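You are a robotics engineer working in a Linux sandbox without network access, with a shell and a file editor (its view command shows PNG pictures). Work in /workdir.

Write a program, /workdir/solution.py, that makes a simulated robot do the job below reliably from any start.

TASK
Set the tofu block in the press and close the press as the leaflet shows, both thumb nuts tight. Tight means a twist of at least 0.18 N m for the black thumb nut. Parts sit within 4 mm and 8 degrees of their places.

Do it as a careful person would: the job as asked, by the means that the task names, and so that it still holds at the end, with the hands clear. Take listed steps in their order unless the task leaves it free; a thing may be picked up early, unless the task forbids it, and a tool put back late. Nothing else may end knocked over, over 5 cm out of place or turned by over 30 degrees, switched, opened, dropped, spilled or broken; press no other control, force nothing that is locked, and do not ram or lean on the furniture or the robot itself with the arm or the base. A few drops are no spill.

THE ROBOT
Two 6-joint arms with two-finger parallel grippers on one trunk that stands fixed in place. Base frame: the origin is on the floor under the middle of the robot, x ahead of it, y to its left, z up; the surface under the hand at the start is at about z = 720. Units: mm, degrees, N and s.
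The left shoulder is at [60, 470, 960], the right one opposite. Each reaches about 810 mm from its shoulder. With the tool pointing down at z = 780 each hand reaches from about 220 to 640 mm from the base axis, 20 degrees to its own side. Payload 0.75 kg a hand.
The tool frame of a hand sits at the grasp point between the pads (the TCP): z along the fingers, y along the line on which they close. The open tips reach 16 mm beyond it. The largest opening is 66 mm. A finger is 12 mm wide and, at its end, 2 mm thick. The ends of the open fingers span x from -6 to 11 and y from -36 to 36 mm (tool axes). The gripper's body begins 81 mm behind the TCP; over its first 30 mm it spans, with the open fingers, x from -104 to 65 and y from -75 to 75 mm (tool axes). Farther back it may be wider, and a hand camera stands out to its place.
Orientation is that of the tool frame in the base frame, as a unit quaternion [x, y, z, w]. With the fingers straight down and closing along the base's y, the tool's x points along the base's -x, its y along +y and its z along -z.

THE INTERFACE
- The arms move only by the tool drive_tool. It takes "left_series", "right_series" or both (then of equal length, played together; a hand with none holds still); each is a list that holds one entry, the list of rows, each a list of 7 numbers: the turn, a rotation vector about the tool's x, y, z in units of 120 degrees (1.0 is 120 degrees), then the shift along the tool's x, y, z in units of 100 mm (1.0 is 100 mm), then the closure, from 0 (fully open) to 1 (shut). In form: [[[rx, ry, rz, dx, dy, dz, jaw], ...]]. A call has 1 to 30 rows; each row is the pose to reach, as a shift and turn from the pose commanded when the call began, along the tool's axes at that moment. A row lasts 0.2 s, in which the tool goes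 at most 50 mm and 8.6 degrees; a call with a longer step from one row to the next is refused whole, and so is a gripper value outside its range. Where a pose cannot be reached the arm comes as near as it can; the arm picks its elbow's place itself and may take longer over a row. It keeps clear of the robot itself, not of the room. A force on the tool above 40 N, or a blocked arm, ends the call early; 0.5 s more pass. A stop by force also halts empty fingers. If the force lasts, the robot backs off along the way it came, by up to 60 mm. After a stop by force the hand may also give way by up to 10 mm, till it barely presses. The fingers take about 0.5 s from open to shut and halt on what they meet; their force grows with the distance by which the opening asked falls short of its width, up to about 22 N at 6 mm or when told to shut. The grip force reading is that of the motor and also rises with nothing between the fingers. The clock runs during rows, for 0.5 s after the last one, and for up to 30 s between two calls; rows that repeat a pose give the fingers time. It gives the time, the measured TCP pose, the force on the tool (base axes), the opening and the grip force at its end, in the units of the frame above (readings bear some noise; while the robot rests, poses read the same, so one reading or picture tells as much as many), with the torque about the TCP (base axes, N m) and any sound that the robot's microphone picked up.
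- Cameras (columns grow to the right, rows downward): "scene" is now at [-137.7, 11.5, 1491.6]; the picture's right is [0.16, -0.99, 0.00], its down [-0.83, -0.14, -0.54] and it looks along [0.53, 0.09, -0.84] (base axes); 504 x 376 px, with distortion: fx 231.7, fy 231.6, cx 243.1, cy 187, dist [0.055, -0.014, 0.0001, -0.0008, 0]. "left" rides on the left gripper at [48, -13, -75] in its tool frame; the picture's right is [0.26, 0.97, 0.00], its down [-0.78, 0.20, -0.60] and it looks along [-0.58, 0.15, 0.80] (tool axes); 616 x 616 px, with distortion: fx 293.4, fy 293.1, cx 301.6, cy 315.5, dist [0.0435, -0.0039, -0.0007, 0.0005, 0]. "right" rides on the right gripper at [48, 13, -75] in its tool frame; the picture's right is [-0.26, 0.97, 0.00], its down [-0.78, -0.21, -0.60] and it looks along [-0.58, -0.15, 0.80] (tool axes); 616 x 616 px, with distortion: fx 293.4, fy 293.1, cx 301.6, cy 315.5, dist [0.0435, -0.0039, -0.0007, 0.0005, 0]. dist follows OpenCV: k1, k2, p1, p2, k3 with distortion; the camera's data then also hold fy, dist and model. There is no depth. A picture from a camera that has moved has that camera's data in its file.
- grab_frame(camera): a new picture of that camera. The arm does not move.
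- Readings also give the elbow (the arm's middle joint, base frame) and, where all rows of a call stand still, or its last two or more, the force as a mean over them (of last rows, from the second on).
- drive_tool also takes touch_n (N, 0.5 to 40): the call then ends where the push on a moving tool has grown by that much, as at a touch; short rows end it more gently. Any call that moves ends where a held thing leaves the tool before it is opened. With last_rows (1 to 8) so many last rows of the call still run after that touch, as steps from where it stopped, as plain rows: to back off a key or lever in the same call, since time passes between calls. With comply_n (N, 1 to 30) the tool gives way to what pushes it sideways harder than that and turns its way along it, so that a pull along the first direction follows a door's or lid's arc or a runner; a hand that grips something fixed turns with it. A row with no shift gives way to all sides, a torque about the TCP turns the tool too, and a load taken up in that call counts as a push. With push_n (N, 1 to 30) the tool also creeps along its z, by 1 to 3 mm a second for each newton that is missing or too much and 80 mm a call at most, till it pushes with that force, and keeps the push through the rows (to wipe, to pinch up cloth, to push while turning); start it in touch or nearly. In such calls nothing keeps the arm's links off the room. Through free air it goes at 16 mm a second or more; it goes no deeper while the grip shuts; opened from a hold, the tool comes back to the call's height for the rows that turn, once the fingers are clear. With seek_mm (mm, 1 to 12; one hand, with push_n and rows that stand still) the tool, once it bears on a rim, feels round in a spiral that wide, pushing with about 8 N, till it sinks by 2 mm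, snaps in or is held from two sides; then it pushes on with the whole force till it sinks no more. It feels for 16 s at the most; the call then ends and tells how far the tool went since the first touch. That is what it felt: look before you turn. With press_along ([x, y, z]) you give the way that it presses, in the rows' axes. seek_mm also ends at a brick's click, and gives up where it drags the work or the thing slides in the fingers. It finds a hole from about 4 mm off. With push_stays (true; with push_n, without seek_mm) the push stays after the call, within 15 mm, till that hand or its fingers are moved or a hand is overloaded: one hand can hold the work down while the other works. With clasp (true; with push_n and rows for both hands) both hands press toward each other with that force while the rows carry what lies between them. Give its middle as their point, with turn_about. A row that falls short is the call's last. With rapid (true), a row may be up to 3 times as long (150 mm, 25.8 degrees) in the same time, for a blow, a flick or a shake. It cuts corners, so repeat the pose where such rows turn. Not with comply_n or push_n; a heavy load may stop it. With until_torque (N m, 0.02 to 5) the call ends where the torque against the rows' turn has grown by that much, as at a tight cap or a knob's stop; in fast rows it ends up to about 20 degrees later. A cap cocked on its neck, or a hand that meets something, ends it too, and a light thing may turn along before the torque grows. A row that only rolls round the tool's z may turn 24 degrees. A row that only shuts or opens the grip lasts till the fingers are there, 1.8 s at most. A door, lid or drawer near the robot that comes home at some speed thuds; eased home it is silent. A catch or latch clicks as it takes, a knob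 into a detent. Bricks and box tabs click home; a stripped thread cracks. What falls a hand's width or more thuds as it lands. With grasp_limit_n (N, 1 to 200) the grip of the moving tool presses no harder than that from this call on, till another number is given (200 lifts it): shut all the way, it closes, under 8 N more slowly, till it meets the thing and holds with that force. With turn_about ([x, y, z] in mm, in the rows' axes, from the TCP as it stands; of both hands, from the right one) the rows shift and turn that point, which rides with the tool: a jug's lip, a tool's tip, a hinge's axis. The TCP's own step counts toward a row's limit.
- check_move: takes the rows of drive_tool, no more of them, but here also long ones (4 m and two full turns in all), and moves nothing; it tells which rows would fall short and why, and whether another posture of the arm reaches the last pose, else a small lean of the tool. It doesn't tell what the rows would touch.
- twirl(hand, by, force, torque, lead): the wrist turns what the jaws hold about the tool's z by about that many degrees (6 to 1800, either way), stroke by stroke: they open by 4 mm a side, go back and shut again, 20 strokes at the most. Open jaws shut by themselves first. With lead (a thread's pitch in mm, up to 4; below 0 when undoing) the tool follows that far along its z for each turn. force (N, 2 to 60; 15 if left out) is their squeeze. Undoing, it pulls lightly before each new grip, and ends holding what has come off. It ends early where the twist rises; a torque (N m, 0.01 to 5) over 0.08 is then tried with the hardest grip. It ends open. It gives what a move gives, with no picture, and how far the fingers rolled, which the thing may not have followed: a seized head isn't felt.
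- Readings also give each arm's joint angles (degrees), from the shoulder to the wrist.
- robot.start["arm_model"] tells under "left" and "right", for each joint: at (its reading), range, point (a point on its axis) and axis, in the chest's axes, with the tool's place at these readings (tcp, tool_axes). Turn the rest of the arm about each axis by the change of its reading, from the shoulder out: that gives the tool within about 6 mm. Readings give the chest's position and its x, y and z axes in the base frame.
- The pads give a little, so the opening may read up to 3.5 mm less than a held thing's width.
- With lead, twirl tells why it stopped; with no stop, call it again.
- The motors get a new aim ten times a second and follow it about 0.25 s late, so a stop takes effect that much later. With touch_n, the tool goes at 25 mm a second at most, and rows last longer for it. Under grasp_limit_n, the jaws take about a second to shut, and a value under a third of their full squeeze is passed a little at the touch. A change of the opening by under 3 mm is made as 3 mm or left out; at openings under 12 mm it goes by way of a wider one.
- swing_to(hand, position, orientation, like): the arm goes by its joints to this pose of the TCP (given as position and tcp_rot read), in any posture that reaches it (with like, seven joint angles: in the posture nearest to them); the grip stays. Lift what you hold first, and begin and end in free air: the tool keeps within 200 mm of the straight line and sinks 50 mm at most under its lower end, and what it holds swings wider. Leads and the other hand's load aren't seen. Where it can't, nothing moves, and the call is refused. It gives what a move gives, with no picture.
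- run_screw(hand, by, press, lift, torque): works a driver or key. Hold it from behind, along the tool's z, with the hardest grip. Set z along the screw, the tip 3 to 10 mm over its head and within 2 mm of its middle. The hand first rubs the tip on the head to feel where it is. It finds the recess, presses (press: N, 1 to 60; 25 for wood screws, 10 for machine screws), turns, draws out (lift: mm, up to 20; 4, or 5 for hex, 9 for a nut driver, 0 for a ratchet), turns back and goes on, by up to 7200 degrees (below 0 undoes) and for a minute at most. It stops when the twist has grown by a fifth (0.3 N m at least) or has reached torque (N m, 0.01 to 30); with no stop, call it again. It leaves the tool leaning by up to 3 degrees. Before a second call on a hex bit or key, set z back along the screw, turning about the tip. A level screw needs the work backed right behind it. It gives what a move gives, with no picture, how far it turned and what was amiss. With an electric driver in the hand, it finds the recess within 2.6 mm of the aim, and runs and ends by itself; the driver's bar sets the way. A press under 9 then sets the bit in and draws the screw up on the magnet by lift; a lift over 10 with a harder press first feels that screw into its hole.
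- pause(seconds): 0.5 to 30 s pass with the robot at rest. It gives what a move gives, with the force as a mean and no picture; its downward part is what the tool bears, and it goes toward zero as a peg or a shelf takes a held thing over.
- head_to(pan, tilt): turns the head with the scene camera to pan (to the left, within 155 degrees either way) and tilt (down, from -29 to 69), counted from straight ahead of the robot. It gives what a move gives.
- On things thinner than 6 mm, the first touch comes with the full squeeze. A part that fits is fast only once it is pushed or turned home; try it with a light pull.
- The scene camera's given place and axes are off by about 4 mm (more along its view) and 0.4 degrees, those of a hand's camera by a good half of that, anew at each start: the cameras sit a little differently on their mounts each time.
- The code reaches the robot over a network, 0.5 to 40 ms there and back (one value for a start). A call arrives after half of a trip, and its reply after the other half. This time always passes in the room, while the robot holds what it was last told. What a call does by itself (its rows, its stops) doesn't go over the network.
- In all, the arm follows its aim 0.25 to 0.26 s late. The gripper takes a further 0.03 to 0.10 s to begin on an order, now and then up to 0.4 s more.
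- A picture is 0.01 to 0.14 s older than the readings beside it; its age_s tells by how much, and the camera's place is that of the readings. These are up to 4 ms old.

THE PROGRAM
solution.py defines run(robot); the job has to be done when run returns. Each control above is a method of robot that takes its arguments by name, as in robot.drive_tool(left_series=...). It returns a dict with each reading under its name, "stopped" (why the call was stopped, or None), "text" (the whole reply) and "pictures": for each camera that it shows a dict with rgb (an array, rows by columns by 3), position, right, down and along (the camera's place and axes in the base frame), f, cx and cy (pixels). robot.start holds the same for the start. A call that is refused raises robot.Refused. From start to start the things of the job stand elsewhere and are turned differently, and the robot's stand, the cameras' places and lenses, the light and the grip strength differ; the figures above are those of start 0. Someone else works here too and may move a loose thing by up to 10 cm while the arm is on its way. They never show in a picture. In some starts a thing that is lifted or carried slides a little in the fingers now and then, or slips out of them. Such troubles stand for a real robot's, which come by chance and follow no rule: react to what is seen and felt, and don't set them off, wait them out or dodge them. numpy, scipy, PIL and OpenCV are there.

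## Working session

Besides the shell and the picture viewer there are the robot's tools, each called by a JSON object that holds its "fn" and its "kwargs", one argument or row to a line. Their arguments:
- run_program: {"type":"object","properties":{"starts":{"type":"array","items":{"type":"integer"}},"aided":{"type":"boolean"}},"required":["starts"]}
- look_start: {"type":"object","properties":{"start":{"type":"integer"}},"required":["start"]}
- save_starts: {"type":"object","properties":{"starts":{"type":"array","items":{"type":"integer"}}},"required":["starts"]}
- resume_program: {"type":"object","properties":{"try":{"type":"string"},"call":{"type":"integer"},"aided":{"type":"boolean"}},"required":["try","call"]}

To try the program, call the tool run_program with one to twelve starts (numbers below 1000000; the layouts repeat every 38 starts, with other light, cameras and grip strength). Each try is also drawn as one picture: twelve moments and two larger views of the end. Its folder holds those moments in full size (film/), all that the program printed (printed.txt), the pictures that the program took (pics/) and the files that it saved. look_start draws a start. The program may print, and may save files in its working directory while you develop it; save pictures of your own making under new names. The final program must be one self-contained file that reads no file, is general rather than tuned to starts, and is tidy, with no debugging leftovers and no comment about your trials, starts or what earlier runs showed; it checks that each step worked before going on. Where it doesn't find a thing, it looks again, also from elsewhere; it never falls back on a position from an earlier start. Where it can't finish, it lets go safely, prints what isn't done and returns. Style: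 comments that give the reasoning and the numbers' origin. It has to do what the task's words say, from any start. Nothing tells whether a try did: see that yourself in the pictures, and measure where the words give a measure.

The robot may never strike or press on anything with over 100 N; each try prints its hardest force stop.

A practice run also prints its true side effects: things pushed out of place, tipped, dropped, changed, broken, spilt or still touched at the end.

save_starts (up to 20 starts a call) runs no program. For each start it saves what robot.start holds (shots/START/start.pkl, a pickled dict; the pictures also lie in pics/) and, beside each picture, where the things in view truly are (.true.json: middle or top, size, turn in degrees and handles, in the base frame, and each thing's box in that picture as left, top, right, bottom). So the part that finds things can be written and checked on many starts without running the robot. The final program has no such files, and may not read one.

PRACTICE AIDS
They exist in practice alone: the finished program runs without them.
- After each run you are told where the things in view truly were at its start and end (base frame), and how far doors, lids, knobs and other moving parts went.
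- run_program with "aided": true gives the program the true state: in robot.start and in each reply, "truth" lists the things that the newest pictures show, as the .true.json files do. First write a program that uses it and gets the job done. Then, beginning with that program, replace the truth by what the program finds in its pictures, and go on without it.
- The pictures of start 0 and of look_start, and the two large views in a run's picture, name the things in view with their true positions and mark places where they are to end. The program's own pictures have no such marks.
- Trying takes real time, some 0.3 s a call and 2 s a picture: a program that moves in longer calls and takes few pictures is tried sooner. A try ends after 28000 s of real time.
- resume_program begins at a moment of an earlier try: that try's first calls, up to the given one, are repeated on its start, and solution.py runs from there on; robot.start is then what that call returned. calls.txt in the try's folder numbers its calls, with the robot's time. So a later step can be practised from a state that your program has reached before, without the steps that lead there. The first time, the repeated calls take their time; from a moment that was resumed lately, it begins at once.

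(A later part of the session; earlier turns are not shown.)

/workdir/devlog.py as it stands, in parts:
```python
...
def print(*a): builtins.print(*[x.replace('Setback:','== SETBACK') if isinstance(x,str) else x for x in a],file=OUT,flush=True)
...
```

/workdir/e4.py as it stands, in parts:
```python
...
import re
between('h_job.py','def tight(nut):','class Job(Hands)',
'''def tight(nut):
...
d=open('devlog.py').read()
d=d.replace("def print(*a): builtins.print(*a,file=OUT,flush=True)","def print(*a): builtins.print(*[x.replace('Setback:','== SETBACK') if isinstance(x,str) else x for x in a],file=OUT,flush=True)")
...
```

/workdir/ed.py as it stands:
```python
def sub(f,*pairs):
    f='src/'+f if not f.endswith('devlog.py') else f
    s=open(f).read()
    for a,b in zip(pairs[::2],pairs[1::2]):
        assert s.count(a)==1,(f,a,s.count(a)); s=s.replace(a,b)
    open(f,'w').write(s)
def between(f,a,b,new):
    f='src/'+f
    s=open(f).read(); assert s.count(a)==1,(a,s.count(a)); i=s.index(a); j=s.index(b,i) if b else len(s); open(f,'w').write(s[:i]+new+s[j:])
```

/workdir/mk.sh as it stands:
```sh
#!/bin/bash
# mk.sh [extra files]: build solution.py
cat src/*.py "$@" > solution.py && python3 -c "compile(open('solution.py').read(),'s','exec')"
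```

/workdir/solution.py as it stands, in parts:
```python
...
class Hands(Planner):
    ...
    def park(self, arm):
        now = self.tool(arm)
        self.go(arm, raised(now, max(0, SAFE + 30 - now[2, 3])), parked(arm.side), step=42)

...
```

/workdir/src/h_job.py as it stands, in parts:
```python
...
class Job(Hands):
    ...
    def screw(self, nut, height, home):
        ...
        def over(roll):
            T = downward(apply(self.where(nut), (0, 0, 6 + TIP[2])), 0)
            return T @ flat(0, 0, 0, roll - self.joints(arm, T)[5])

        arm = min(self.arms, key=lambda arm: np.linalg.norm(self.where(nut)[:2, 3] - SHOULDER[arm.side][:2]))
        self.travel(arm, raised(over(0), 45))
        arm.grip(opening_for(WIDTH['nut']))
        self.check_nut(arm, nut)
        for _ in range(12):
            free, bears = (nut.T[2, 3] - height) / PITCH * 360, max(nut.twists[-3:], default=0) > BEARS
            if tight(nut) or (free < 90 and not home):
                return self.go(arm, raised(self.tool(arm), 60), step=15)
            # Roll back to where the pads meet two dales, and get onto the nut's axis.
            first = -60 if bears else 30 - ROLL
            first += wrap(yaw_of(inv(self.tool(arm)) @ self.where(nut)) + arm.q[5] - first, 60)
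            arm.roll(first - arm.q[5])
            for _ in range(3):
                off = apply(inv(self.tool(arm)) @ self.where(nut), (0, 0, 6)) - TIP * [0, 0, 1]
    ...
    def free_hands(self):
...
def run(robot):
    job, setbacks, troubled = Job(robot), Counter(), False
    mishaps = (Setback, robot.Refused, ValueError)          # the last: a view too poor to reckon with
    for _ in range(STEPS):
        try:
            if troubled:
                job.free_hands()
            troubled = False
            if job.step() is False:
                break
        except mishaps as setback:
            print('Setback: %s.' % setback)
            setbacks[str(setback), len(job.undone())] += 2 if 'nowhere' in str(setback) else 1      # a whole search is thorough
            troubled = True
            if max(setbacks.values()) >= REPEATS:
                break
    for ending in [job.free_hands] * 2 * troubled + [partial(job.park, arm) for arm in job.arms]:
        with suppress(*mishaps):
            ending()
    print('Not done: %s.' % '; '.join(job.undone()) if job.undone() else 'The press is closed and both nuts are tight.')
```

```bash
cd /workdir; cp -r src src_bak9; python3 - <<'EOF'
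from ed import *
sub('h_job.py', """    for ending in [job.free_hands] * 2 * troubled + [partial(job.park, arm) for arm in job.arms]:
        with suppress(*mishaps):
            ending()
""", """    for _ in range(2):                                      # after giving up, let go of everything
        if troubled:
            with suppress(*mishaps):
                job.free_hands()
                troubled = False
    for arm in job.arms:
        with suppress(*mishaps):
            job.park(arm)
""", """        for _ in range(12):
            free, bears""", """        for _ in range(14):
            free, bears""")
EOF
./mk.sh; sed -n 1,330p solution.py
```

```text
"""Sets the tofu in the press and closes the press as the leaflet shows: base, basket, tofu, plate
(rib up), cross bar, two collars, two thumb nuts.

The arms are soft and their readings are off by some degrees, while the parts have 1 to 2 mm of
play. So the edges of each part's shape are fitted to the hand cameras' pictures, and one Kalman
filter learns from these both where the things are and how the arms err. Each part is watched
while it is carried, and looked at again once it is in place. Where the press stands too far
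off for upright hands, it is first slid nearer on its board.

Units are mm, degrees, N and N m; poses are in the robot's base frame unless said otherwise.
"""
from collections import Counter, namedtuple
from contextlib import suppress
from functools import cache, cached_property, partial

import cv2
import numpy as np
from scipy.spatial import ConvexHull, KDTree
from scipy.spatial.transform import Rotation


# ---------------------------------------------------------------- rigid poses (4 x 4, mm)

def turn(axis, degrees):
    """Rotation matrix about 'x', 'y' or 'z'."""
    c, s = np.cos(np.radians(degrees)), np.sin(np.radians(degrees))
    return np.array({'x': ((1, 0, 0), (0, c, -s), (0, s, c)), 'y': ((c, 0, s), (0, 1, 0), (-s, 0, c)),
                     'z': ((c, -s, 0), (s, c, 0), (0, 0, 1))}[axis])


def unit(v):
    v = np.asarray(v, float)
    return v / np.maximum(np.linalg.norm(v, axis=-1, keepdims=True), 1e-12)


def pose(p=(0, 0, 0), R=None):
    T = np.eye(4)
    T[:3, 3] = p
    if R is not None:
        T[:3, :3] = R
    return T


def flat(x, y, z, yaw):
    """Pose of a thing that stands level."""
    return pose((x, y, z), turn('z', yaw))


def inv(T):
    return pose(-T[:3, :3].T @ T[:3, 3], T[:3, :3].T)


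def apply(T, points):
    return np.asarray(points, float) @ T[:3, :3].T + T[:3, 3]


def rotvec(R):
    return Rotation.from_matrix(R[:3, :3]).as_rotvec(degrees=True)


def from_six(v):
    """Pose from a shift (mm) and a rotation vector (degrees)."""
    return pose(v[:3], cv2.Rodrigues(np.radians(v[3:]))[0])


def to_six(T):
    return np.r_[T[:3, 3], rotvec(T)]


def yaw_of(T):
    return np.degrees(np.arctan2(T[1, 0], T[0, 0]))


def tilt_of(T):
    return np.degrees(np.arccos(np.clip(T[2, 2], -1, 1)))


def wrap(degrees, period=360.0):
    return (degrees + period / 2) % period - period / 2


def slopes(f, x, h=0.01):
    """Jacobian of f at x."""
    y = f(x)
    return np.array([f(x + h * e) - y for e in np.eye(len(x))]).T / h


def grid(*axes):
    return np.stack(np.meshgrid(*axes, indexing='ij'), -1).reshape(-1, len(axes))


def span(half, step):
    return np.arange(-int(half / step), int(half / step) + 1) * float(step)


# ---------------------------------------------------------------- the arms

# Link lengths as robot.start["arm_model"] gives them.
SHOULDER = {'left': np.array([60.0, 470, 960]), 'right': np.array([60.0, -470, 960])}
UPPER_ARM, FOREARM, HAND = np.array([59.55, 0, 300]), 300.0, 199.8
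DOWN = np.diag([-1.0, 1, -1])


def forward(side, q):
    """Tool pose for the joints waist, shoulder, elbow, forearm roll, wrist pitch, wrist roll."""
    upper = turn('z', q[0]) @ turn('y', q[1])
    fore = upper @ turn('y', q[2])
    R = fore @ turn('z', q[3]) @ turn('y', q[4]) @ turn('z', q[5])
    return pose(SHOULDER[side] + upper @ UPPER_ARM + fore[:, 2] * FOREARM + R[:, 2] * HAND, R)


def stretch(side, T):
    """Distance from the shoulder to the wrist; the straight arm has 605.8."""
    return np.linalg.norm(T[:3, 3] - T[:3, 2] * HAND - SHOULDER[side])


def backward(side, T, roll=0.0):
    """Joints for a tool pose, elbow up, with the wrist roll nearest to the given one."""
    w = T[:3, 3] - T[:3, 2] * HAND - SHOULDER[side]
    a, b = np.linalg.norm(UPPER_ARM), FOREARM
    crook = np.degrees(np.arctan2(UPPER_ARM[0], UPPER_ARM[2]))
    bend = np.arccos(np.clip((w @ w - a * a - b * b) / (2 * a * b), -1, 0.995))
    waist = np.degrees(np.arctan2(w[1], w[0]))
    shoulder = np.degrees(np.arctan2(np.hypot(w[0], w[1]), w[2])
                          - np.arctan2(b * np.sin(bend), a + b * np.cos(bend))) - crook
    elbow = np.degrees(bend) + crook
    M = (turn('z', waist) @ turn('y', shoulder + elbow)).T @ T[:3, :3]
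    return np.array([waist, shoulder, elbow, np.degrees(np.arctan2(M[1, 2], M[0, 2])), tilt_of(M),
                     roll + wrap(np.degrees(np.arctan2(M[2, 1], -M[2, 0])) - roll)])


def within_reach(side, T, reach):
    """The pose, leaning outward about the TCP as far as it must to keep the wrist that near."""
    for _ in range(60):
        if stretch(side, T) <= reach:
            break
        axis = unit(np.cross(T[:3, 2], T[:3, 3] - SHOULDER[side]))
        T = pose(T[:3, 3], from_six(np.r_[0, 0, 0, axis * (0.1 + (stretch(side, T) - reach) / 4)])[:3, :3] @ T[:3, :3])
    return T


def downward(p, yaw, lean=(0, 0)):
    """Tool pose with the fingers down. At yaw 0 they close along y and the camera looks along x;
    lean is the way (x, y, in degrees) in which the fingers then tip."""
    return pose(p, from_six([0, 0, 0, lean[1], -lean[0], 0])[:3, :3] @ turn('z', yaw) @ DOWN)


def gravity(q):
    """Torque of the arm's weight on each joint, as a share of its greatest."""
    fore = turn('y', q[1] + q[2])
    hand = fore @ turn('z', q[3]) @ turn('y', q[4])
    wrist = np.cross(hand[:, 2], [0, 0, -1])
    elbow = 0.83 * fore[0, 2] + 0.17 * wrist[1]
    return np.array([0, 0.6 * np.sin(np.radians(q[1] + 11)) + 0.4 * elbow, elbow, wrist @ fore[:, 2], wrist @ hand[:, 1], 0])


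def trail(q, way):
    """Reading minus command of each joint while it rises (way 1) or falls (-1); at 0, the middle of
    the band in which friction holds it. Fitted to the joint readings of slow moves in free air."""
    load = gravity(q)[1]
    sag = np.array([0, 0.14 + 1.84 * load, 0.41, 0, 0, 0])
    friction = np.array([0.14, 0.46 + 0.96 * load, 0.44, 0.14, 0.26, 0.22])
    return sag - way * friction


class Setback(Exception):
    """A step has gone wrong in a way that another try may mend."""


class Arm:
    """One arm, as its motors know it.

    Each joint is a soft spring with dry friction. The commands lead by what it trails, joint by
    joint, so that the tool goes straight also where joints reverse. A joint that is to stay is
    commanded to the middle of its band; at the band's edge it would creep on with every call.
    """

    def __init__(self, robot, side):
        self.robot, self.side, self.mirror = robot, side, -1 if side == 'left' else 1
        self.take(robot.start)
        self.aim, self.jaw = self.q.copy(), 0.0
        self.held = np.zeros(6, bool)                       # the joints that are commanded to the middle of their bands
        self.lost = False                                   # a load has left the fingers

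    def take(self, reply):
        """Keep a reply. Joint angles and pose are both rounded, so the two are merged."""
        T = pose(reply[self.side + '_position'], Rotation.from_quat(reply[self.side + '_tcp_rot']).as_matrix())
        read = np.array(reply[self.side + '_joint angles'])[[0, 1, 3, 4, 5, 6]] * [self.mirror, 1, 1, self.mirror, 1, self.mirror]

        def misfit(q):
            return np.r_[to_six(inv(T) @ forward(self.side, q)) / ([0.1] * 3 + [0.06] * 3), (q - read) / 0.05]

        self.q = read - np.linalg.lstsq(slopes(misfit, read), misfit(read), rcond=None)[0]
        self.opening, self.squeeze = reply[self.side + '_opening'], reply[self.side + '_grip_force']
        self.push = reply[self.side + '_force'][2]
        self.twist = -T[:3, 2] @ reply[self.side + '_moment']       # against a clockwise roll

    def swing(self, q):
        """Go there by the joints. Unlike rows, this names the command itself, which is then known."""
        aim = q - trail(q, 0)
        T = forward(self.side, aim)
        like = np.insert(aim * [self.mirror, 1, 1, self.mirror, 1, self.mirror], 2, 0)
        self.take(self.robot.swing_to(hand=self.side, position=T[:3, 3].tolist(), like=like.tolist(),
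                                      orientation=Rotation.from_matrix(T[:3, :3]).as_quat().tolist()))
        self.aim, self.held = aim, np.ones(6, bool)

    def drive(self, rows, **options):
        """Play rows. Returns why they were cut short, or None."""
        reply = self.robot.drive_tool(**{self.side + '_series': [rows]}, **options)
        self.take(reply)
        stop = reply['stopped'] or next(('asked beyond its reach' for key in reply if 'out of reach' in key), None)
        if stop:
            self.settle()
        return stop

    def settle(self):
        """After a stop the robot has dropped its command, so name one that keeps the arm where it is."""
        self.aim, self.held = self.q - trail(self.q, 0), np.zeros(6, bool)
        with suppress(self.robot.Refused):
            self.swing(self.q)

    def send(self, aims, **options):
        """Play joint commands as rows, with further rows between those that lie too far apart."""
        path, last = [], self.aim
        for q in aims:
            step = to_six(inv(forward(self.side, last)) @ forward(self.side, q))
            n = int(max(np.linalg.norm(step[:3]) / 46, np.linalg.norm(step[3:]) / (8 if np.any((q - last)[:5]) else 23))) + 1
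            path += [last + (q - last) * (k + 1) / n for k in range(n)]
            last = q
        for first in range(0, len(path), 20):
            part, origin = path[first:first + 20], inv(forward(self.side, self.aim))
            steps = [to_six(origin @ forward(self.side, q)) for q in part]
            stop = self.drive([[*(s[3:] / 120).tolist(), *(s[:3] / 100).tolist(), self.jaw] for s in steps], **options)
            if stop:
                self.lost |= 'left the tool' in stop
                raise Setback('the %s arm was %s' % (self.side, stop))
            self.aim = part[-1].copy()

    def follow(self, path):
        """Bring the joint readings along a path."""
        at, way, aims = self.q, np.zeros(6), []
        for q in path:
            moves = np.abs(q - at) > [0.04, 0.04, 0.12, 0.03, 0.03, 0.03]
            at, way = np.where(moves, q, at), np.where(moves, np.sign(q - at), way)
            aims.append(np.where(self.held & (way == 0), self.aim, at - trail(at, way)))
        self.held = way == 0
        self.send(aims + aims[-1:])

    def line(self, start, q, step):
        """Path between two sets of joints on which the TCP goes straight."""
        a, b = forward(self.side, start), forward(self.side, q)
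        n = int(max(np.linalg.norm(b[:3, 3] - a[:3, 3]) / step, np.abs(q - start).max() / 7)) + 1
        path = []
        for f in np.arange(1, n) / n:
            between = start + f * (q - start)
            T = pose(a[:3, 3] + f * (b[:3, 3] - a[:3, 3]), forward(self.side, between)[:3, :3])
            path.append(backward(self.side, within_reach(self.side, T, 602), between[5]))
        return path + [q]

    def roll(self, degrees, step=22.0, rest=0, **options):
        """Turn the last joint alone, and rest for some rows. Above 0 is clockwise from behind the hand."""
        turns = np.r_[np.linspace(0, degrees, 2 + int(abs(degrees) / step))[1:], [degrees] * rest]
        self.send([self.aim + [0, 0, 0, 0, 0, a] for a in turns], **options)

    def grip(self, opening, force=200, rows=2):
        """Bring the fingers to that opening (mm), pressing with at most that force."""
        self.jaw = float(np.clip(1 - opening / 66, 0, 1))
        limit = {'grasp_limit_n': force} if opening < self.opening - 1 else {}      # lifted too soon, it would crush the load
        for _ in range(3):                                  # a thing that shifts between closing pads stops the call
            if not self.drive([[0] * 6 + [self.jaw]] * rows, **limit):
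                return
        raise Setback('the %s fingers do not get to their opening' % self.side)


# ---------------------------------------------------------------- what the things look like

# Each frame has its origin in the middle of the thing's underside, x along its length.
# The sizes were measured in pictures of the hand cameras.
POST_X, POST_TOP, FLOOR = 76.0, 107.0, 6.0
FOOT = 0.6                                                  # where a lower edge shows, in its own shadow

# Colour by which a thing differs from the grey around it (weights of red, green, blue).
GREEN, WOOD, CREAM = (-0.5, 1, -0.5), (0.7, 0, -0.7), (0.6, 0.5, -0.8)
LIGHT, DARK = (0.33, 0.33, 0.33), (-0.33, -0.33, -0.33)


def rectangle(half_x, half_y, x=0, y=0):
    return np.array([[1, 1], [-1, 1], [-1, -1], [1, -1]]) * [half_x, half_y] + np.array([x, y], float)


def circle(radius, x=0, y=0, n=24):
    a = np.arange(n) * 2 * np.pi / n
    return np.c_[x + radius * np.cos(a), y + radius * np.sin(a)]


def rounded(half_x, half_y, radius):
    arc = np.r_[circle(radius, n=16), [[radius, 0]]]
    return np.concatenate([corner + arc[4 * k:4 * k + 5]
                           for k, corner in enumerate(rectangle(half_x - radius, half_y - radius))])


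def level(outline, z):
    return np.c_[outline, np.full(len(outline), float(z))]


class Shape:
    """Sharp edges, round rods (whose outline depends on the view) and the convex solids that hide them."""

    def __init__(self, tone, toned_below=np.inf, shaded_below=-np.inf):
        self.tone, self.toned_below, self.shaded_below = np.array(tone, float), toned_below, shaded_below
        self.lines, self.rods, self.solids = [], [], []
        self.planes, self.firsts = np.zeros((0, 4)), []

    def path(self, points):
        points = np.array(points, float)
        self.lines += zip(points[:-1], points[1:])

    def loop(self, outline, z):
        self.path(level(np.r_[outline, outline[:1]], z))

    def rod(self, a, b, radius):
        self.rods.append((np.array(a, float), np.array(b, float), radius))

    def hull(self, points):
        self.solids.append(np.array(points, float))
        self.firsts.append(len(self.planes))
        self.planes = np.r_[self.planes, np.unique(ConvexHull(points).equations.round(5), axis=0)]
        corners = np.concatenate(self.solids)
        self.low, self.high = corners.min(0), corners.max(0)
```

```bash
cd /workdir; cat src/g_move.py
```

```text
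# ---------------------------------------------------------------- moving hands and things

SAFE = 900.0                                                # height of the TCP at which a load clears the posts


def raised(T, height):
    return pose((0, 0, height)) @ T


def plumb(T, U):
    """Does one pose lie over the other, give or take what the arm and a new look make up for?"""
    return np.linalg.norm((T - U)[:2, 3]) < 15 and np.linalg.norm(rotvec(inv(T) @ U)) < 12


def parked(side):
    """Beside the board, out of the head camera's and the other hand's way."""
    return downward((300, 430 if side == 'left' else -430, 1000), 0)


class Hands(Planner):
    """Moves that go by what the cameras have shown."""

    def load(self, arm):
        return next((thing for thing in self.known() if thing.parent is arm), None)

    def jostle(self):
        """A touch may have shifted the press, and its parts within their play."""
        for thing in self.known():
            if thing is self.base:
                self.loosen(thing, [0.5, 0.5, 0, 0, 0, 0.2])
            elif thing.parent is self.base:
                self.loosen(thing, [0.4, 0.4, 0.3, 0.3, 0.3, 0.3])

    def look(self, arm):
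        data = self.robot.grab_frame(camera=arm.side)['pictures'][arm.side]
        squashed = self.tofu.parent is arm and self.tofu.width == 56
        self.tofu.shape = tofu_shape(min(56, arm.opening + 1) if squashed else 56)
        self.review(self.observe(arm, data), arm)

    def joints(self, arm, T, roll=0.0):
        """The readings at which the tool truly is at T."""
        true = backward(arm.side, within_reach(arm.side, T, 599), roll)
        return true - self.joint_error(arm, true - self.joint_error(arm, true))

    def go(self, arm, *poses, step=35.0):
        """Straight from pose to pose."""
        path = [arm.q]
        for T in poses:
            path += arm.line(path[-1], self.joints(arm, T), step)
        arm.follow(path[1:])

    def clear(self, arm, start, goal):
        """Does a hand with its load pass all things on the way between two poses? It strays by up to
        7 mm, and a long load may dip by 8 more with a small slide."""
        load, hand = self.load(arm), hand_shape(round(arm.opening))
        path = [self.reached(arm, q) for q in arm.line(self.joints(arm, start), self.joints(arm, goal), 15)]
        others = self.obstacles(load) + [(self.board.shape, self.where(self.board))]
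        return all(self.off_deck(arm, T, hand) > 3 for T in path) and all(
            min(gap(load.shape, T @ load.T, *other) - 8 * (load.period > 60), gap(hand, T, *other)) > 14 for T in path for other in others)

    def travel(self, arm, T, height=SAFE):
        """Up, over all things and down to T; the other hand makes way first."""
        other = self.arms[arm is self.left]
        if np.linalg.norm(self.tool(other)[:3, 3] - parked(other.side)[:3, 3]) > 60:
            self.park(other)
        over = [raised(U, max(0, height - U[2, 3])) for U in (self.tool(arm), T)]
        self.go(arm, *([] if plumb(*over) else over), T, step=25 if self.load(arm) else 40)

    def convey(self, arm, thing, support, spot, height):
        """Carry the load to a height over a spot, which is a pose in the support's frame. It goes in
        legs, each no higher than it must be, so that it would not fall far. A long load may swing down
        in the fingers and then catch on a post, so it is looked at before each leg."""
        for _ in range(12):
            if thing.period > 60:
                self.watch(arm, thing)
            else:
                self.look(arm)
            now, goal = self.tool(arm), raised(self.where(support) @ spot, height) @ inv(thing.T)
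            if plumb(now, goal):
                return self.go(arm, goal, step=20)
            path, legs = arm.line(arm.q, self.joints(arm, goal), 10), 1 + int(np.linalg.norm((goal - now)[:2, 3]) / 110)
            end, lowest = self.reached(arm, path[(len(path) - 1) // legs]), goal[2, 3] if legs == 1 else min(now[2, 3], goal[2, 3])
            for z in lowest + np.arange(0, 200, 12):
                start, end = raised(now, max(0, z - now[2, 3])), raised(end, z - end[2, 3])
                if z > SAFE or self.clear(arm, start, end):
                    break
            if z > now[2, 3] + 25:
                self.go(arm, start, step=25)
                continue
            self.go(arm, start, end, step=25)
            if legs == 1 and z == lowest:
                return
        raise Setback('the %s finds no way to its place' % thing.kind)

    def park(self, arm):
        now = self.tool(arm)
        self.go(arm, raised(now, max(0, SAFE + 30 - now[2, 3])), parked(arm.side), step=42)

    def sink(self, arm, goal, way=(0, 0, -1), step=3.5):
        """Come in slowly along a line through the goal: such a move ends within about 0.5 mm of the
        line, which no small correction would. Returns the fingertips' miss: beside the line, and short."""
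        def miss():
            off = apply(goal, TIP) - apply(self.tool(arm), TIP)
            return np.linalg.norm(np.cross(off, way)), off @ way

        self.go(arm, pose(-np.array(way) * max(miss()[1] - 2, 7)) @ goal, goal, step=step)
        if miss()[1] > 2 and arm.push < 3.5:                # short, though nothing holds it up
            self.go(arm, pose(np.array(way) * miss()[1] / 2) @ goal, step=step)
        return miss()

    def holds(self, arm, thing):
        """Do the fingers stand and press as they should on that thing? The pads give by up to 3.5 mm."""
        least = max(thing.width - (13 if thing is self.tofu else 4), 1)
        return not arm.lost and least < arm.opening < least + 10 and arm.squeeze > 2.5

    def pick(self, thing, route):
        """Take a thing as a route has it. Tofu slides below 4 N and keeps a dent from 7 N on; under a
        limit of 7.7 the fingers shut slowly and come to press with about 5.5 N, once it has had time
        to give. The base is pinched aslant, so a hard grip would tip it."""
        _, arm, G, width, opening, _ = route
        planned, points = self.where(thing) @ G, apply(inv(G), thing.shape.cloud)
        depth = TIP[2] - points[np.all(np.abs(points[:, :2]) < [15, opening / 2 + 15], axis=1), 2].min()
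        for move, height in ((self.travel, depth + 70), (partial(self.go, step=12), depth + 10)):
            move(arm, self.where(thing) @ G @ pose((0, 0, -height)))
            self.look(arm)
            thing.sure, change = thing.seen, thing.seen and to_six(inv(planned) @ self.where(thing) @ G)
            if not thing.seen or np.linalg.norm(change[:3]) > 12 or np.linalg.norm(change[3:]) > 8:
                raise Setback('the %s is not as it was' % thing.kind)
            if abs(arm.opening - opening) > 3:
                arm.grip(opening)
        goal = self.where(thing) @ G
        for _ in range(2):
            beside, short = self.sink(arm, goal, goal[:3, 2], 5)
            if beside < 2 and short < 3.5:
                break
        if short > 4.5:
            raise Setback('the fingers do not get round the %s' % thing.kind)
        thing.came_from = thing.bound_for = self.where(thing)
        arm.lost, thing.width = False, width
        self.put(thing, thing.came_from, [0.1] * 6, arm)
        self.slide(thing, SEIZED)
        arm.grip(0, *{'tofu': (7.7, 8), 'base': (6,)}.get(thing.kind, ()))
        if not self.holds(arm, thing):
            raise Setback('the fingers have missed the %s' % thing.kind)

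    def above(self, thing, goal):
        """How far the highest corner of a thing's underside is over its goal."""
        corners = level(rectangle(*thing.shape.high[:2] * (1 if thing.period > 60 else 0.5)), 0)
        return apply(inv(goal) @ self.where(thing), corners)[:, 2].max()

    def watch(self, arm, thing, support=None):
        """Look at the load, and at the base if it is to be set on that."""
        for _ in range(2):
            self.look(arm)
            if thing.seen and (support is not self.base or support.seen):
                return
        missed = support if thing.seen else thing
        missed.sure = False
        raise Setback('the %s is not where it was' % missed.kind)

    def hover(self, arm, thing, support, spot, height):
        """Bring the load to a height plumb over a spot."""
        for _ in range(2):
            self.go(arm, raised(self.where(support) @ spot, height) @ inv(thing.T), step=8)
            self.watch(arm, thing, support)
            if np.linalg.norm(self.offset(thing, support, spot)[:2]) < 3:
                break

    def offset(self, thing, support, spot):
        return (inv(self.where(support) @ spot) @ self.where(thing))[:3, 3]

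    def lower(self, arm, thing, support, spot, height):
        self.sink(arm, raised(self.where(support) @ spot, height) @ inv(thing.T))
        self.jostle()
        self.watch(arm, thing, support)
        return self.above(thing, self.where(support) @ spot)

    def bring(self, arm, thing, support, spot, height):
        """Lift the load and carry it to a height over a spot."""
        thing.bound_for = self.where(support) @ spot
        self.go(arm, raised(self.tool(arm), 30), step=8)
        self.convey(arm, thing, support, spot, height)
        self.watch(arm, thing, support)

    def place(self, arm, thing, support, spot, entry=0):
        """Set the load on a spot; entry is the height over it at which it has to find its way in.
        The arm is soft, so it presses with a few newtons only where the load catches on an edge.
        A hole finds its post from 1.5 mm off, so further tries go round it. At a shallow entry they
        are spread along the press, the way in which pictures tell least."""
        self.bring(arm, thing, support, spot, entry + 30)
        way = 0
        for shift in np.r_[np.zeros((2, 2)), circle(2, n=6)] if entry > 10 else grid([0, 0.7, -1.5, 1.5, -3, 3], [0]):
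            aim = pose((*way * shift, 0)) @ spot
            self.hover(arm, thing, support, aim, entry + 9)
            caught = entry > 10 and self.lower(arm, thing, support, aim, entry - 9) > entry - 2.5
            if not caught and self.lower(arm, thing, support, aim, -1.5) < (3.5 if 0 < entry < 10 else 5):
                thing.tumbled = False
                return self.release(arm, thing, thing.bound_for[2, 3])
            way = way or -np.sign(self.offset(thing, support, pose(spot[:3, 3]))[0])
        raise Setback('the %s does not go home' % thing.kind)

    def drag(self, arm, thing, support, spot):
        """Slide the load to a spot without lifting it. Its friction bends the arm by a centimetre or
        so, which the aim has to make up for."""
        goal, beyond = self.where(support) @ spot, np.array([0, 0, -1.0])
        for _ in range(4):
            self.go(arm, pose(beyond) @ goal @ inv(thing.T), step=6)
            miss = (goal - self.where(thing))[:3, 3] * [1, 1, 0]
            if np.linalg.norm(miss) < 3.5:
                break
            beyond += miss * min(1, 8 / np.linalg.norm(miss))
        arm.follow([arm.q])
        self.release(arm, thing, BOARD_TOP)
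        if np.linalg.norm((self.where(thing) - thing.came_from)[:2, 3]) < 3:
            raise Setback('the %s does not slide' % thing.kind)

    def tip(self, arm, thing, support, spot):
        """Set the load down as it is turned at the spot, and let it topple the rest of the way."""
        thing.bound_for, thing.tumbled = self.where(support) @ spot, True
        if self.over_base(thing):                           # over the rim, then out from under the bar
            self.go(arm, raised(self.tool(arm), 12), raised(self.tool(arm), 12) @ pose((0, 0, -50)), step=6)
        self.go(arm, raised(self.tool(arm), 30), step=8)
        self.convey(arm, thing, support, spot, 30)
        self.look(arm)
        self.sink(arm, thing.bound_for @ inv(thing.T))
        self.release(arm, thing, BOARD_TOP)

    def over_base(self, thing):
        return thing is not self.base and self.within(self.base, self.where(thing)[:3, 3]) > 0

    def release(self, arm, thing, height):
        """Let go of the load, which comes to lie about that high, then back off and look at it."""
        T = self.where(thing)
        if not self.over_base(thing):
            self.put(thing, *min(self.resting(thing, T[:3, 3], yaw_of(T)), key=lambda rest: abs(rest[0][2, 3] - height)))
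        else:
            self.put(thing, flat(*T[:2, 3], height, yaw_of(T)), [1.2, 1.2, 0.6, 0.5, 0.5, 1.2], self.base)
        thing.sure = False
        if arm.push > 8:                                    # a fingertip may be on the ground, and would jam
            arm.follow([arm.q])
        arm.grip(max(opening_for(thing.width), min(arm.opening + 10, 66)))
        self.go(arm, self.tool(arm) @ pose((0, 0, -60)), step=15)
        arm.grip(66)
        self.look(arm)

    def put_back(self, arm, thing):
        """Get rid of a load after a setback: where it came from, unless it is no longer held."""
        thing.tumbled = thing is not self.base
        if not self.holds(arm, thing):
            below = [T[2, 3] for T in (thing.came_from, thing.bound_for) if np.linalg.norm((T - self.where(thing))[:2, 3]) < 8]
            return self.release(arm, thing, min(below, default=BOARD_TOP + FLOOR * self.over_base(thing)))
        if thing is not self.base and np.linalg.norm(self.where(thing)[:3, 3] - thing.came_from[:3, 3]) > 3:
            if thing.sure:
                self.convey(arm, thing, None, thing.came_from, 40)
            else:                                           # it may hang lower than it did
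                self.travel(arm, raised(thing.came_from, 40) @ inv(thing.T), SAFE + 50 if thing.period > 60 else SAFE)
            self.sink(arm, thing.came_from @ inv(thing.T), step=5)
        self.release(arm, thing, thing.came_from[2, 3])

    def peer(self, point, yaw=0):
        """Look at a point on the board from near by, with the nearer hand turned that far from its arm."""
        arm = min(self.arms, key=lambda arm: np.linalg.norm(point[:2] - SHOULDER[arm.side][:2]))
        outward = unit(point[:2] - SHOULDER[arm.side][:2])
        yaw += np.degrees(np.arctan2(outward[1], outward[0]))
        for lean in range(0, 46, 5):
            T = downward((*point[:2], BOARD_TOP), yaw, lean * outward) @ pose((0, 0, -185))
            T = raised(T, max(0, SAFE - T[2, 3]))
            if stretch(arm.side, T) < REACH:
                break
        self.travel(arm, T)
        self.look(arm)
```

```bash
cd /workdir; grep -n "truth\|open(\|pickle\|import \|print(" solution.py; python3 - <<'EOF'
import ast,re,collections
src=open('solution.py').read()
t=ast.parse(src)
defs=[]
for n in ast.walk(t):
    if isinstance(n,(ast.FunctionDef,ast.ClassDef)): defs.append(n.name)
for n in t.body:
    if isinstance(n,ast.Assign):
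        for x in ast.walk(n.targets[0]):
            if isinstance(x,ast.Name): defs.append(x.id)
    if isinstance(n,(ast.Import,ast.ImportFrom)):
        defs+= [a.asname or a.name for a in n.names]
uses=collections.Counter()
for n in ast.walk(t):
    if isinstance(n,ast.Name) and isinstance(n.ctx,ast.Load): uses[n.id]+=1
    if isinstance(n,ast.Attribute) and isinstance(n.ctx,ast.Load): uses[n.attr]+=1
print('unused defs',[d for d in defs if not uses[d] and not d.startswith('__')])
stores=set(n.attr for n in ast.walk(t) if isinstance(n,ast.Attribute) and isinstance(n.ctx,ast.Store))
print('attrs never read',[s for s in stores if not uses[s]])
for f in ast.walk(t):
    if isinstance(f,ast.FunctionDef):
        st=set(n.id for n in ast.walk(f) if isinstance(n,ast.Name) and isinstance(n.ctx,ast.Store))|set(a.arg for a in f.args.args)
        ld=set(n.id for n in ast.walk(f) if isinstance(n,ast.Name) and isinstance(n.ctx,ast.Load))
        u=st-ld-{'_','self'}
        if u: print(f.name,u)
print(max(len(l) for l in src.splitlines()))
EOF
```

```text
12:from collections import Counter, namedtuple
13:from contextlib import suppress
14:from functools import cache, cached_property, partial
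16:import cv2
17:import numpy as np
18:from scipy.spatial import ConvexHull, KDTree
19:from scipy.spatial.transform import Rotation
2017:            print('Setback: %s.' % setback)
2030:    print('Not done: %s.' % '; '.join(job.undone()) if job.undone() else 'The press is closed and both nuts are tight.')
unused defs ['run']
attrs never read ['right']
climb {'score'}
measure {'again'}
144
```

{"fn": "run_program", "kwargs": {
  "starts": [100,101,102]
}}

```text
start 100: the program ran to its end; ended at 886 s after 527 calls; force stops 0; side effects: none; picture: runs/039_start100/film.png
truly, at the start (base frame, mm): press basket middle [543.0, 291.0, 752.0], turned 9.0 degrees; tofu block middle [371.0, 202.0, 747.0], turned -139.0 degrees; pressing plate middle [369.0, 52.0, 743.0], turned -111.0 degrees; cross bar middle [487.0, -205.0, 745.0], turned -90.0 degrees; white collar middle [327.0, -221.0, 734.0], turned -80.0 degrees; white collar middle [318.0, -359.0, 725.0], turned -27.0 degrees; black thumb nut middle [550.0, -220.0, 740.0], turned -146.0 degrees; black thumb nut middle [318.0, -51.0, 740.0], turned -3.0 degrees; grey prep board middle [457.0, 20.0, 729.0], turned -90.0 degrees; tofu press base middle [537.0, 20.0, 782.0], turned -90.0 degrees
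truly, at the end (base frame, mm): press basket middle [439.0, 25.0, 760.0], turned 86.0 degrees; tofu block middle [441.0, 25.0, 759.0], turned 86.0 degrees; pressing plate middle [439.0, 26.0, 791.0], turned 86.0 degrees; cross bar middle [438.0, 24.0, 811.0], turned 86.0 degrees; white collar middle [444.0, 100.0, 822.0], turned -122.0 degrees; white collar middle [433.0, -51.0, 822.0], turned -42.0 degrees; black thumb nut middle [434.0, -52.0, 839.0], turned -54.0 degrees; black thumb nut middle [444.0, 100.0, 838.0], turned -97.0 degrees; black sign middle [318.0, -565.0, 762.0], turned -90.0 degrees; sign foot middle [317.0, -565.0, 731.0], turned -90.0 degrees; red pusher middle [392.0, 590.0, 763.0], turned -90.0 degrees; toothpick cup middle [317.0, -670.0, 755.0], turned 90.0 degrees; black wiper cage middle [412.0, 700.0, 750.0], turned -90.0 degrees; green napkin middle [521.0, -605.0, 738.0], its own corners [[594.0, -727.0, 721.0], [566.0, -637.0, 721.0], [460.0, -557.0, 722.0], [591.0, -621.0, 721.0]], 21% lying open; cone strainer middle [547.0, 690.0, 756.0], turned -90.0 degrees
The press is closed and both nuts are tight.

start 101: the program ran to its end; ended at 971 s after 536 calls; force stops 0; side effects: none; picture: runs/039_start101/film.png
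truly, at the start (base frame, mm): press basket middle [479.0, 245.0, 752.0], turned 30.0 degrees; tofu block middle [282.0, 270.0, 747.0], turned 145.0 degrees; pressing plate middle [322.0, 139.0, 743.0], turned 170.0 degrees; cross bar middle [437.0, -205.0, 745.0], turned -90.0 degrees; white collar middle [407.0, 156.0, 734.0], turned -122.0 degrees; white collar middle [255.0, -186.0, 734.0], turned 22.0 degrees; black thumb nut middle [263.0, -83.0, 740.0], turned -20.0 degrees; black thumb nut middle [397.0, -40.0, 740.0], turned 90.0 degrees; grey prep board middle [407.0, 20.0, 729.0], turned -90.0 degrees; tofu press base middle [487.0, 20.0, 782.0], turned -90.0 degrees; red pusher middle [342.0, 590.0, 763.0], turned -90.0 degrees; tofu press leaflet middle [712.0, 104.0, 853.0], turned -84.0 degrees
truly, at the end (base frame, mm): press basket middle [438.0, 22.0, 760.0], turned 87.0 degrees; tofu block middle [439.0, 22.0, 759.0], turned -93.0 degrees; pressing plate middle [437.0, 22.0, 791.0], turned 87.0 degrees; cross bar middle [438.0, 22.0, 811.0], turned 88.0 degrees; white collar middle [441.0, 97.0, 822.0], turned 52.0 degrees; white collar middle [435.0, -53.0, 822.0], turned -11.0 degrees; black thumb nut middle [442.0, 98.0, 838.0], turned -46.0 degrees; black thumb nut middle [436.0, -54.0, 839.0], turned 112.0 degrees; black sign middle [268.0, -565.0, 762.0], turned -90.0 degrees; red pusher middle [342.0, 590.0, 763.0], turned -90.0 degrees; sign foot middle [267.0, -565.0, 731.0], turned -90.0 degrees; toothpick cup middle [267.0, -670.0, 755.0], turned 90.0 degrees; green napkin middle [471.0, -605.0, 738.0], its own corners [[543.0, -727.0, 721.0], [516.0, -637.0, 721.0], [410.0, -557.0, 722.0], [541.0, -621.0, 721.0]], 21% lying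 open; black wiper cage middle [362.0, 700.0, 750.0], turned -90.0 degrees; cone strainer middle [497.0, 690.0, 756.0], turned -90.0 degrees
Setback: the nut is not as it was.
Setback: the nut is not as it was.
The press is closed and both nuts are tight.

start 102: the program ran to its end; ended at 1011 s after 584 calls; force stops 0; side effects: none; picture: runs/039_start102/film.png
truly, at the start (base frame, mm): press basket middle [561.0, 310.0, 752.0], turned -83.0 degrees; tofu block middle [386.0, 302.0, 747.0], turned 14.0 degrees; pressing plate middle [384.0, 98.0, 743.0], turned -55.0 degrees; cross bar middle [537.0, -205.0, 745.0], turned -90.0 degrees; white collar middle [484.0, 113.0, 734.0], turned -64.0 degrees; white collar middle [362.0, -122.0, 734.0], turned 98.0 degrees; black thumb nut middle [382.0, -40.0, 740.0], turned 115.0 degrees; black thumb nut middle [481.0, -200.0, 740.0], turned 79.0 degrees; red pusher middle [442.0, 590.0, 763.0], turned -90.0 degrees; grey prep board middle [507.0, 20.0, 729.0], turned -90.0 degrees
truly, at the end (base frame, mm): press basket middle [405.0, 104.0, 760.0], turned -93.0 degrees; tofu block middle [405.0, 105.0, 759.0], turned 87.0 degrees; pressing plate middle [406.0, 104.0, 791.0], turned -93.0 degrees; cross bar middle [406.0, 106.0, 811.0], turned -93.0 degrees; white collar middle [409.0, 181.0, 822.0], turned 55.0 degrees; white collar middle [403.0, 29.0, 822.0], turned -72.0 degrees; black thumb nut middle [409.0, 181.0, 838.0], turned 143.0 degrees; black thumb nut middle [402.0, 29.0, 838.0], turned 69.0 degrees; black sign middle [368.0, -565.0, 762.0], turned -90.0 degrees; sign foot middle [367.0, -565.0, 731.0], turned -90.0 degrees; red pusher middle [442.0, 590.0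, 763.0], turned -90.0 degrees; toothpick cup middle [367.0, -670.0, 755.0], turned 90.0 degrees; black wiper cage middle [462.0, 700.0, 750.0], turned -90.0 degrees; green napkin middle [571.0, -605.0, 738.0], its own corners [[643.0, -727.0, 721.0], [616.0, -637.0, 721.0], [510.0, -557.0, 722.0], [641.0, -621.0, 721.0]], 21% lying open; tofu press base middle [405.0, 105.0, 782.0], turned -93.0 degrees
Setback: the left arm was stopped in row 4 (left hand): the held thing left the tool; the commanded pose is now the measured one.
The press is closed and both nuts are tight.
```

View /workdir/runs/039_start102/film.png

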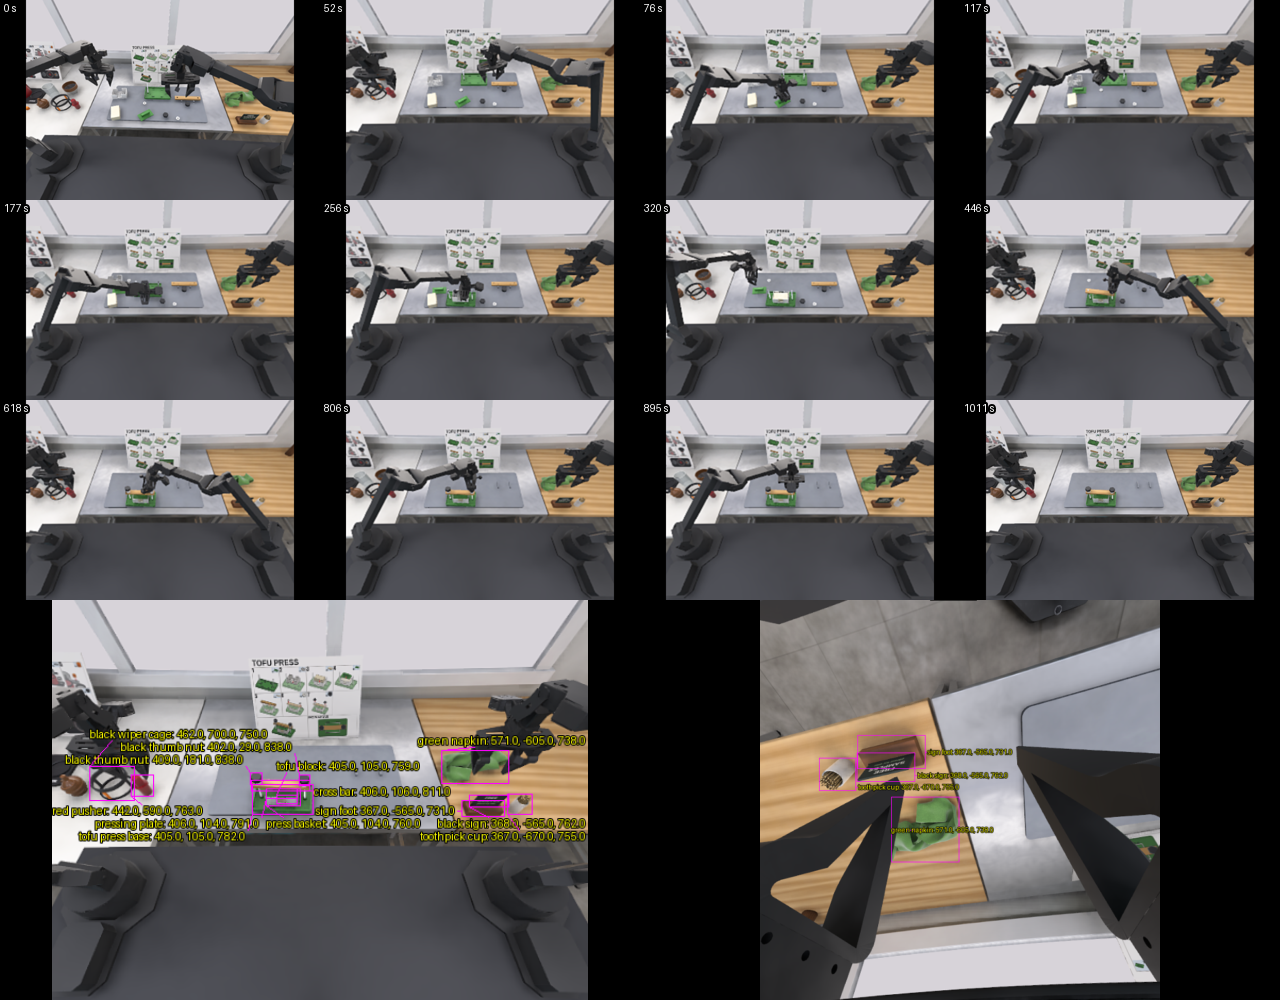

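```bash
cd /workdir; ls runs/039_start102; ls runs/039_start102/film; grep -n "score\|again" src/d_see.py src/e_world.py
```

```text
calls.txt
film
film.png
pics
printed.txt
solution.py
00_0s.png
01_52s.png
02_76s.png
03_117s.png
04_177s.png
05_256s.png
06_320s.png
07_446s.png
08_618s.png
09_806s.png
10_895s.png
11_1011s.png
src/d_see.py:100:        Returns a score (1 at most) and the pose."""
src/d_see.py:111:        score = across(side != 0, shape.tone) @ side[side != 0] if side.any() else 0
src/d_see.py:113:            score = score + plain * np.abs(across(side == 0, (0, 1, 0))).sum(1)
src/d_see.py:114:        score = score / (count + 3) - costs
src/d_see.py:115:        return (score.max(), T @ from_six(moves[score.argmax()])) if score.max() > 0 else (0, None)
src/d_see.py:144:            score, best = self.scan(shape, T, np.r_[moves * scale, np.zeros((1, 6))], max(0.8, 0.02 * size * scale), plain=0.5)
src/d_see.py:179:        score = np.where((b >= a) & (b > c) & (b > 4.5) & right_way,
src/d_see.py:181:        best = np.arange(len(score)), score.argmax(1)
src/d_see.py:182:        return offset[best], score[best] > 0
src/e_world.py:148:        for again in range(3):
src/e_world.py:320:        score = contrast(np.select(parts, [np.maximum(colour - g, 0) for g in ground]), core, 1.1 * radius + 4, 1.2 * radius + 14)
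src/e_world.py:322:            score += 0.5 * contrast(cv2.dilate(colour, np.ones((7, 7))) - colour, 3.6, 6, 11)
src/e_world.py:325:            score *= np.all(np.abs(own[:, :2]) < [460, 190], axis=1).reshape(score.shape)
src/e_world.py:326:        peaks = (score == cv2.dilate(score, np.ones((13, 13)))) & (score > 0.015)
src/e_world.py:327:        return sorted(zip(score[peaks], points[peaks.ravel()]), key=lambda pair: -pair[0])[:6 if thing.tumbled and thing.period < 180 else 4]
src/e_world.py:355:                score, T, doubt = max(scans, key=lambda scan: scan[0])
src/e_world.py:360:                    found += [(score * plain / (plain + 0.3), inv(view) @ T, doubt) for doubt in doubts]
src/e_world.py:372:                for score, T, doubt in self.candidates(picture, view, thing):
src/e_world.py:375:                    if score > 0.07 and thing is not rival and not self.clashes(thing, T):
src/e_world.py:393:            found = [(T, doubt) for score, T, doubt in self.candidates(picture, view, thing) if score > 0.05
```

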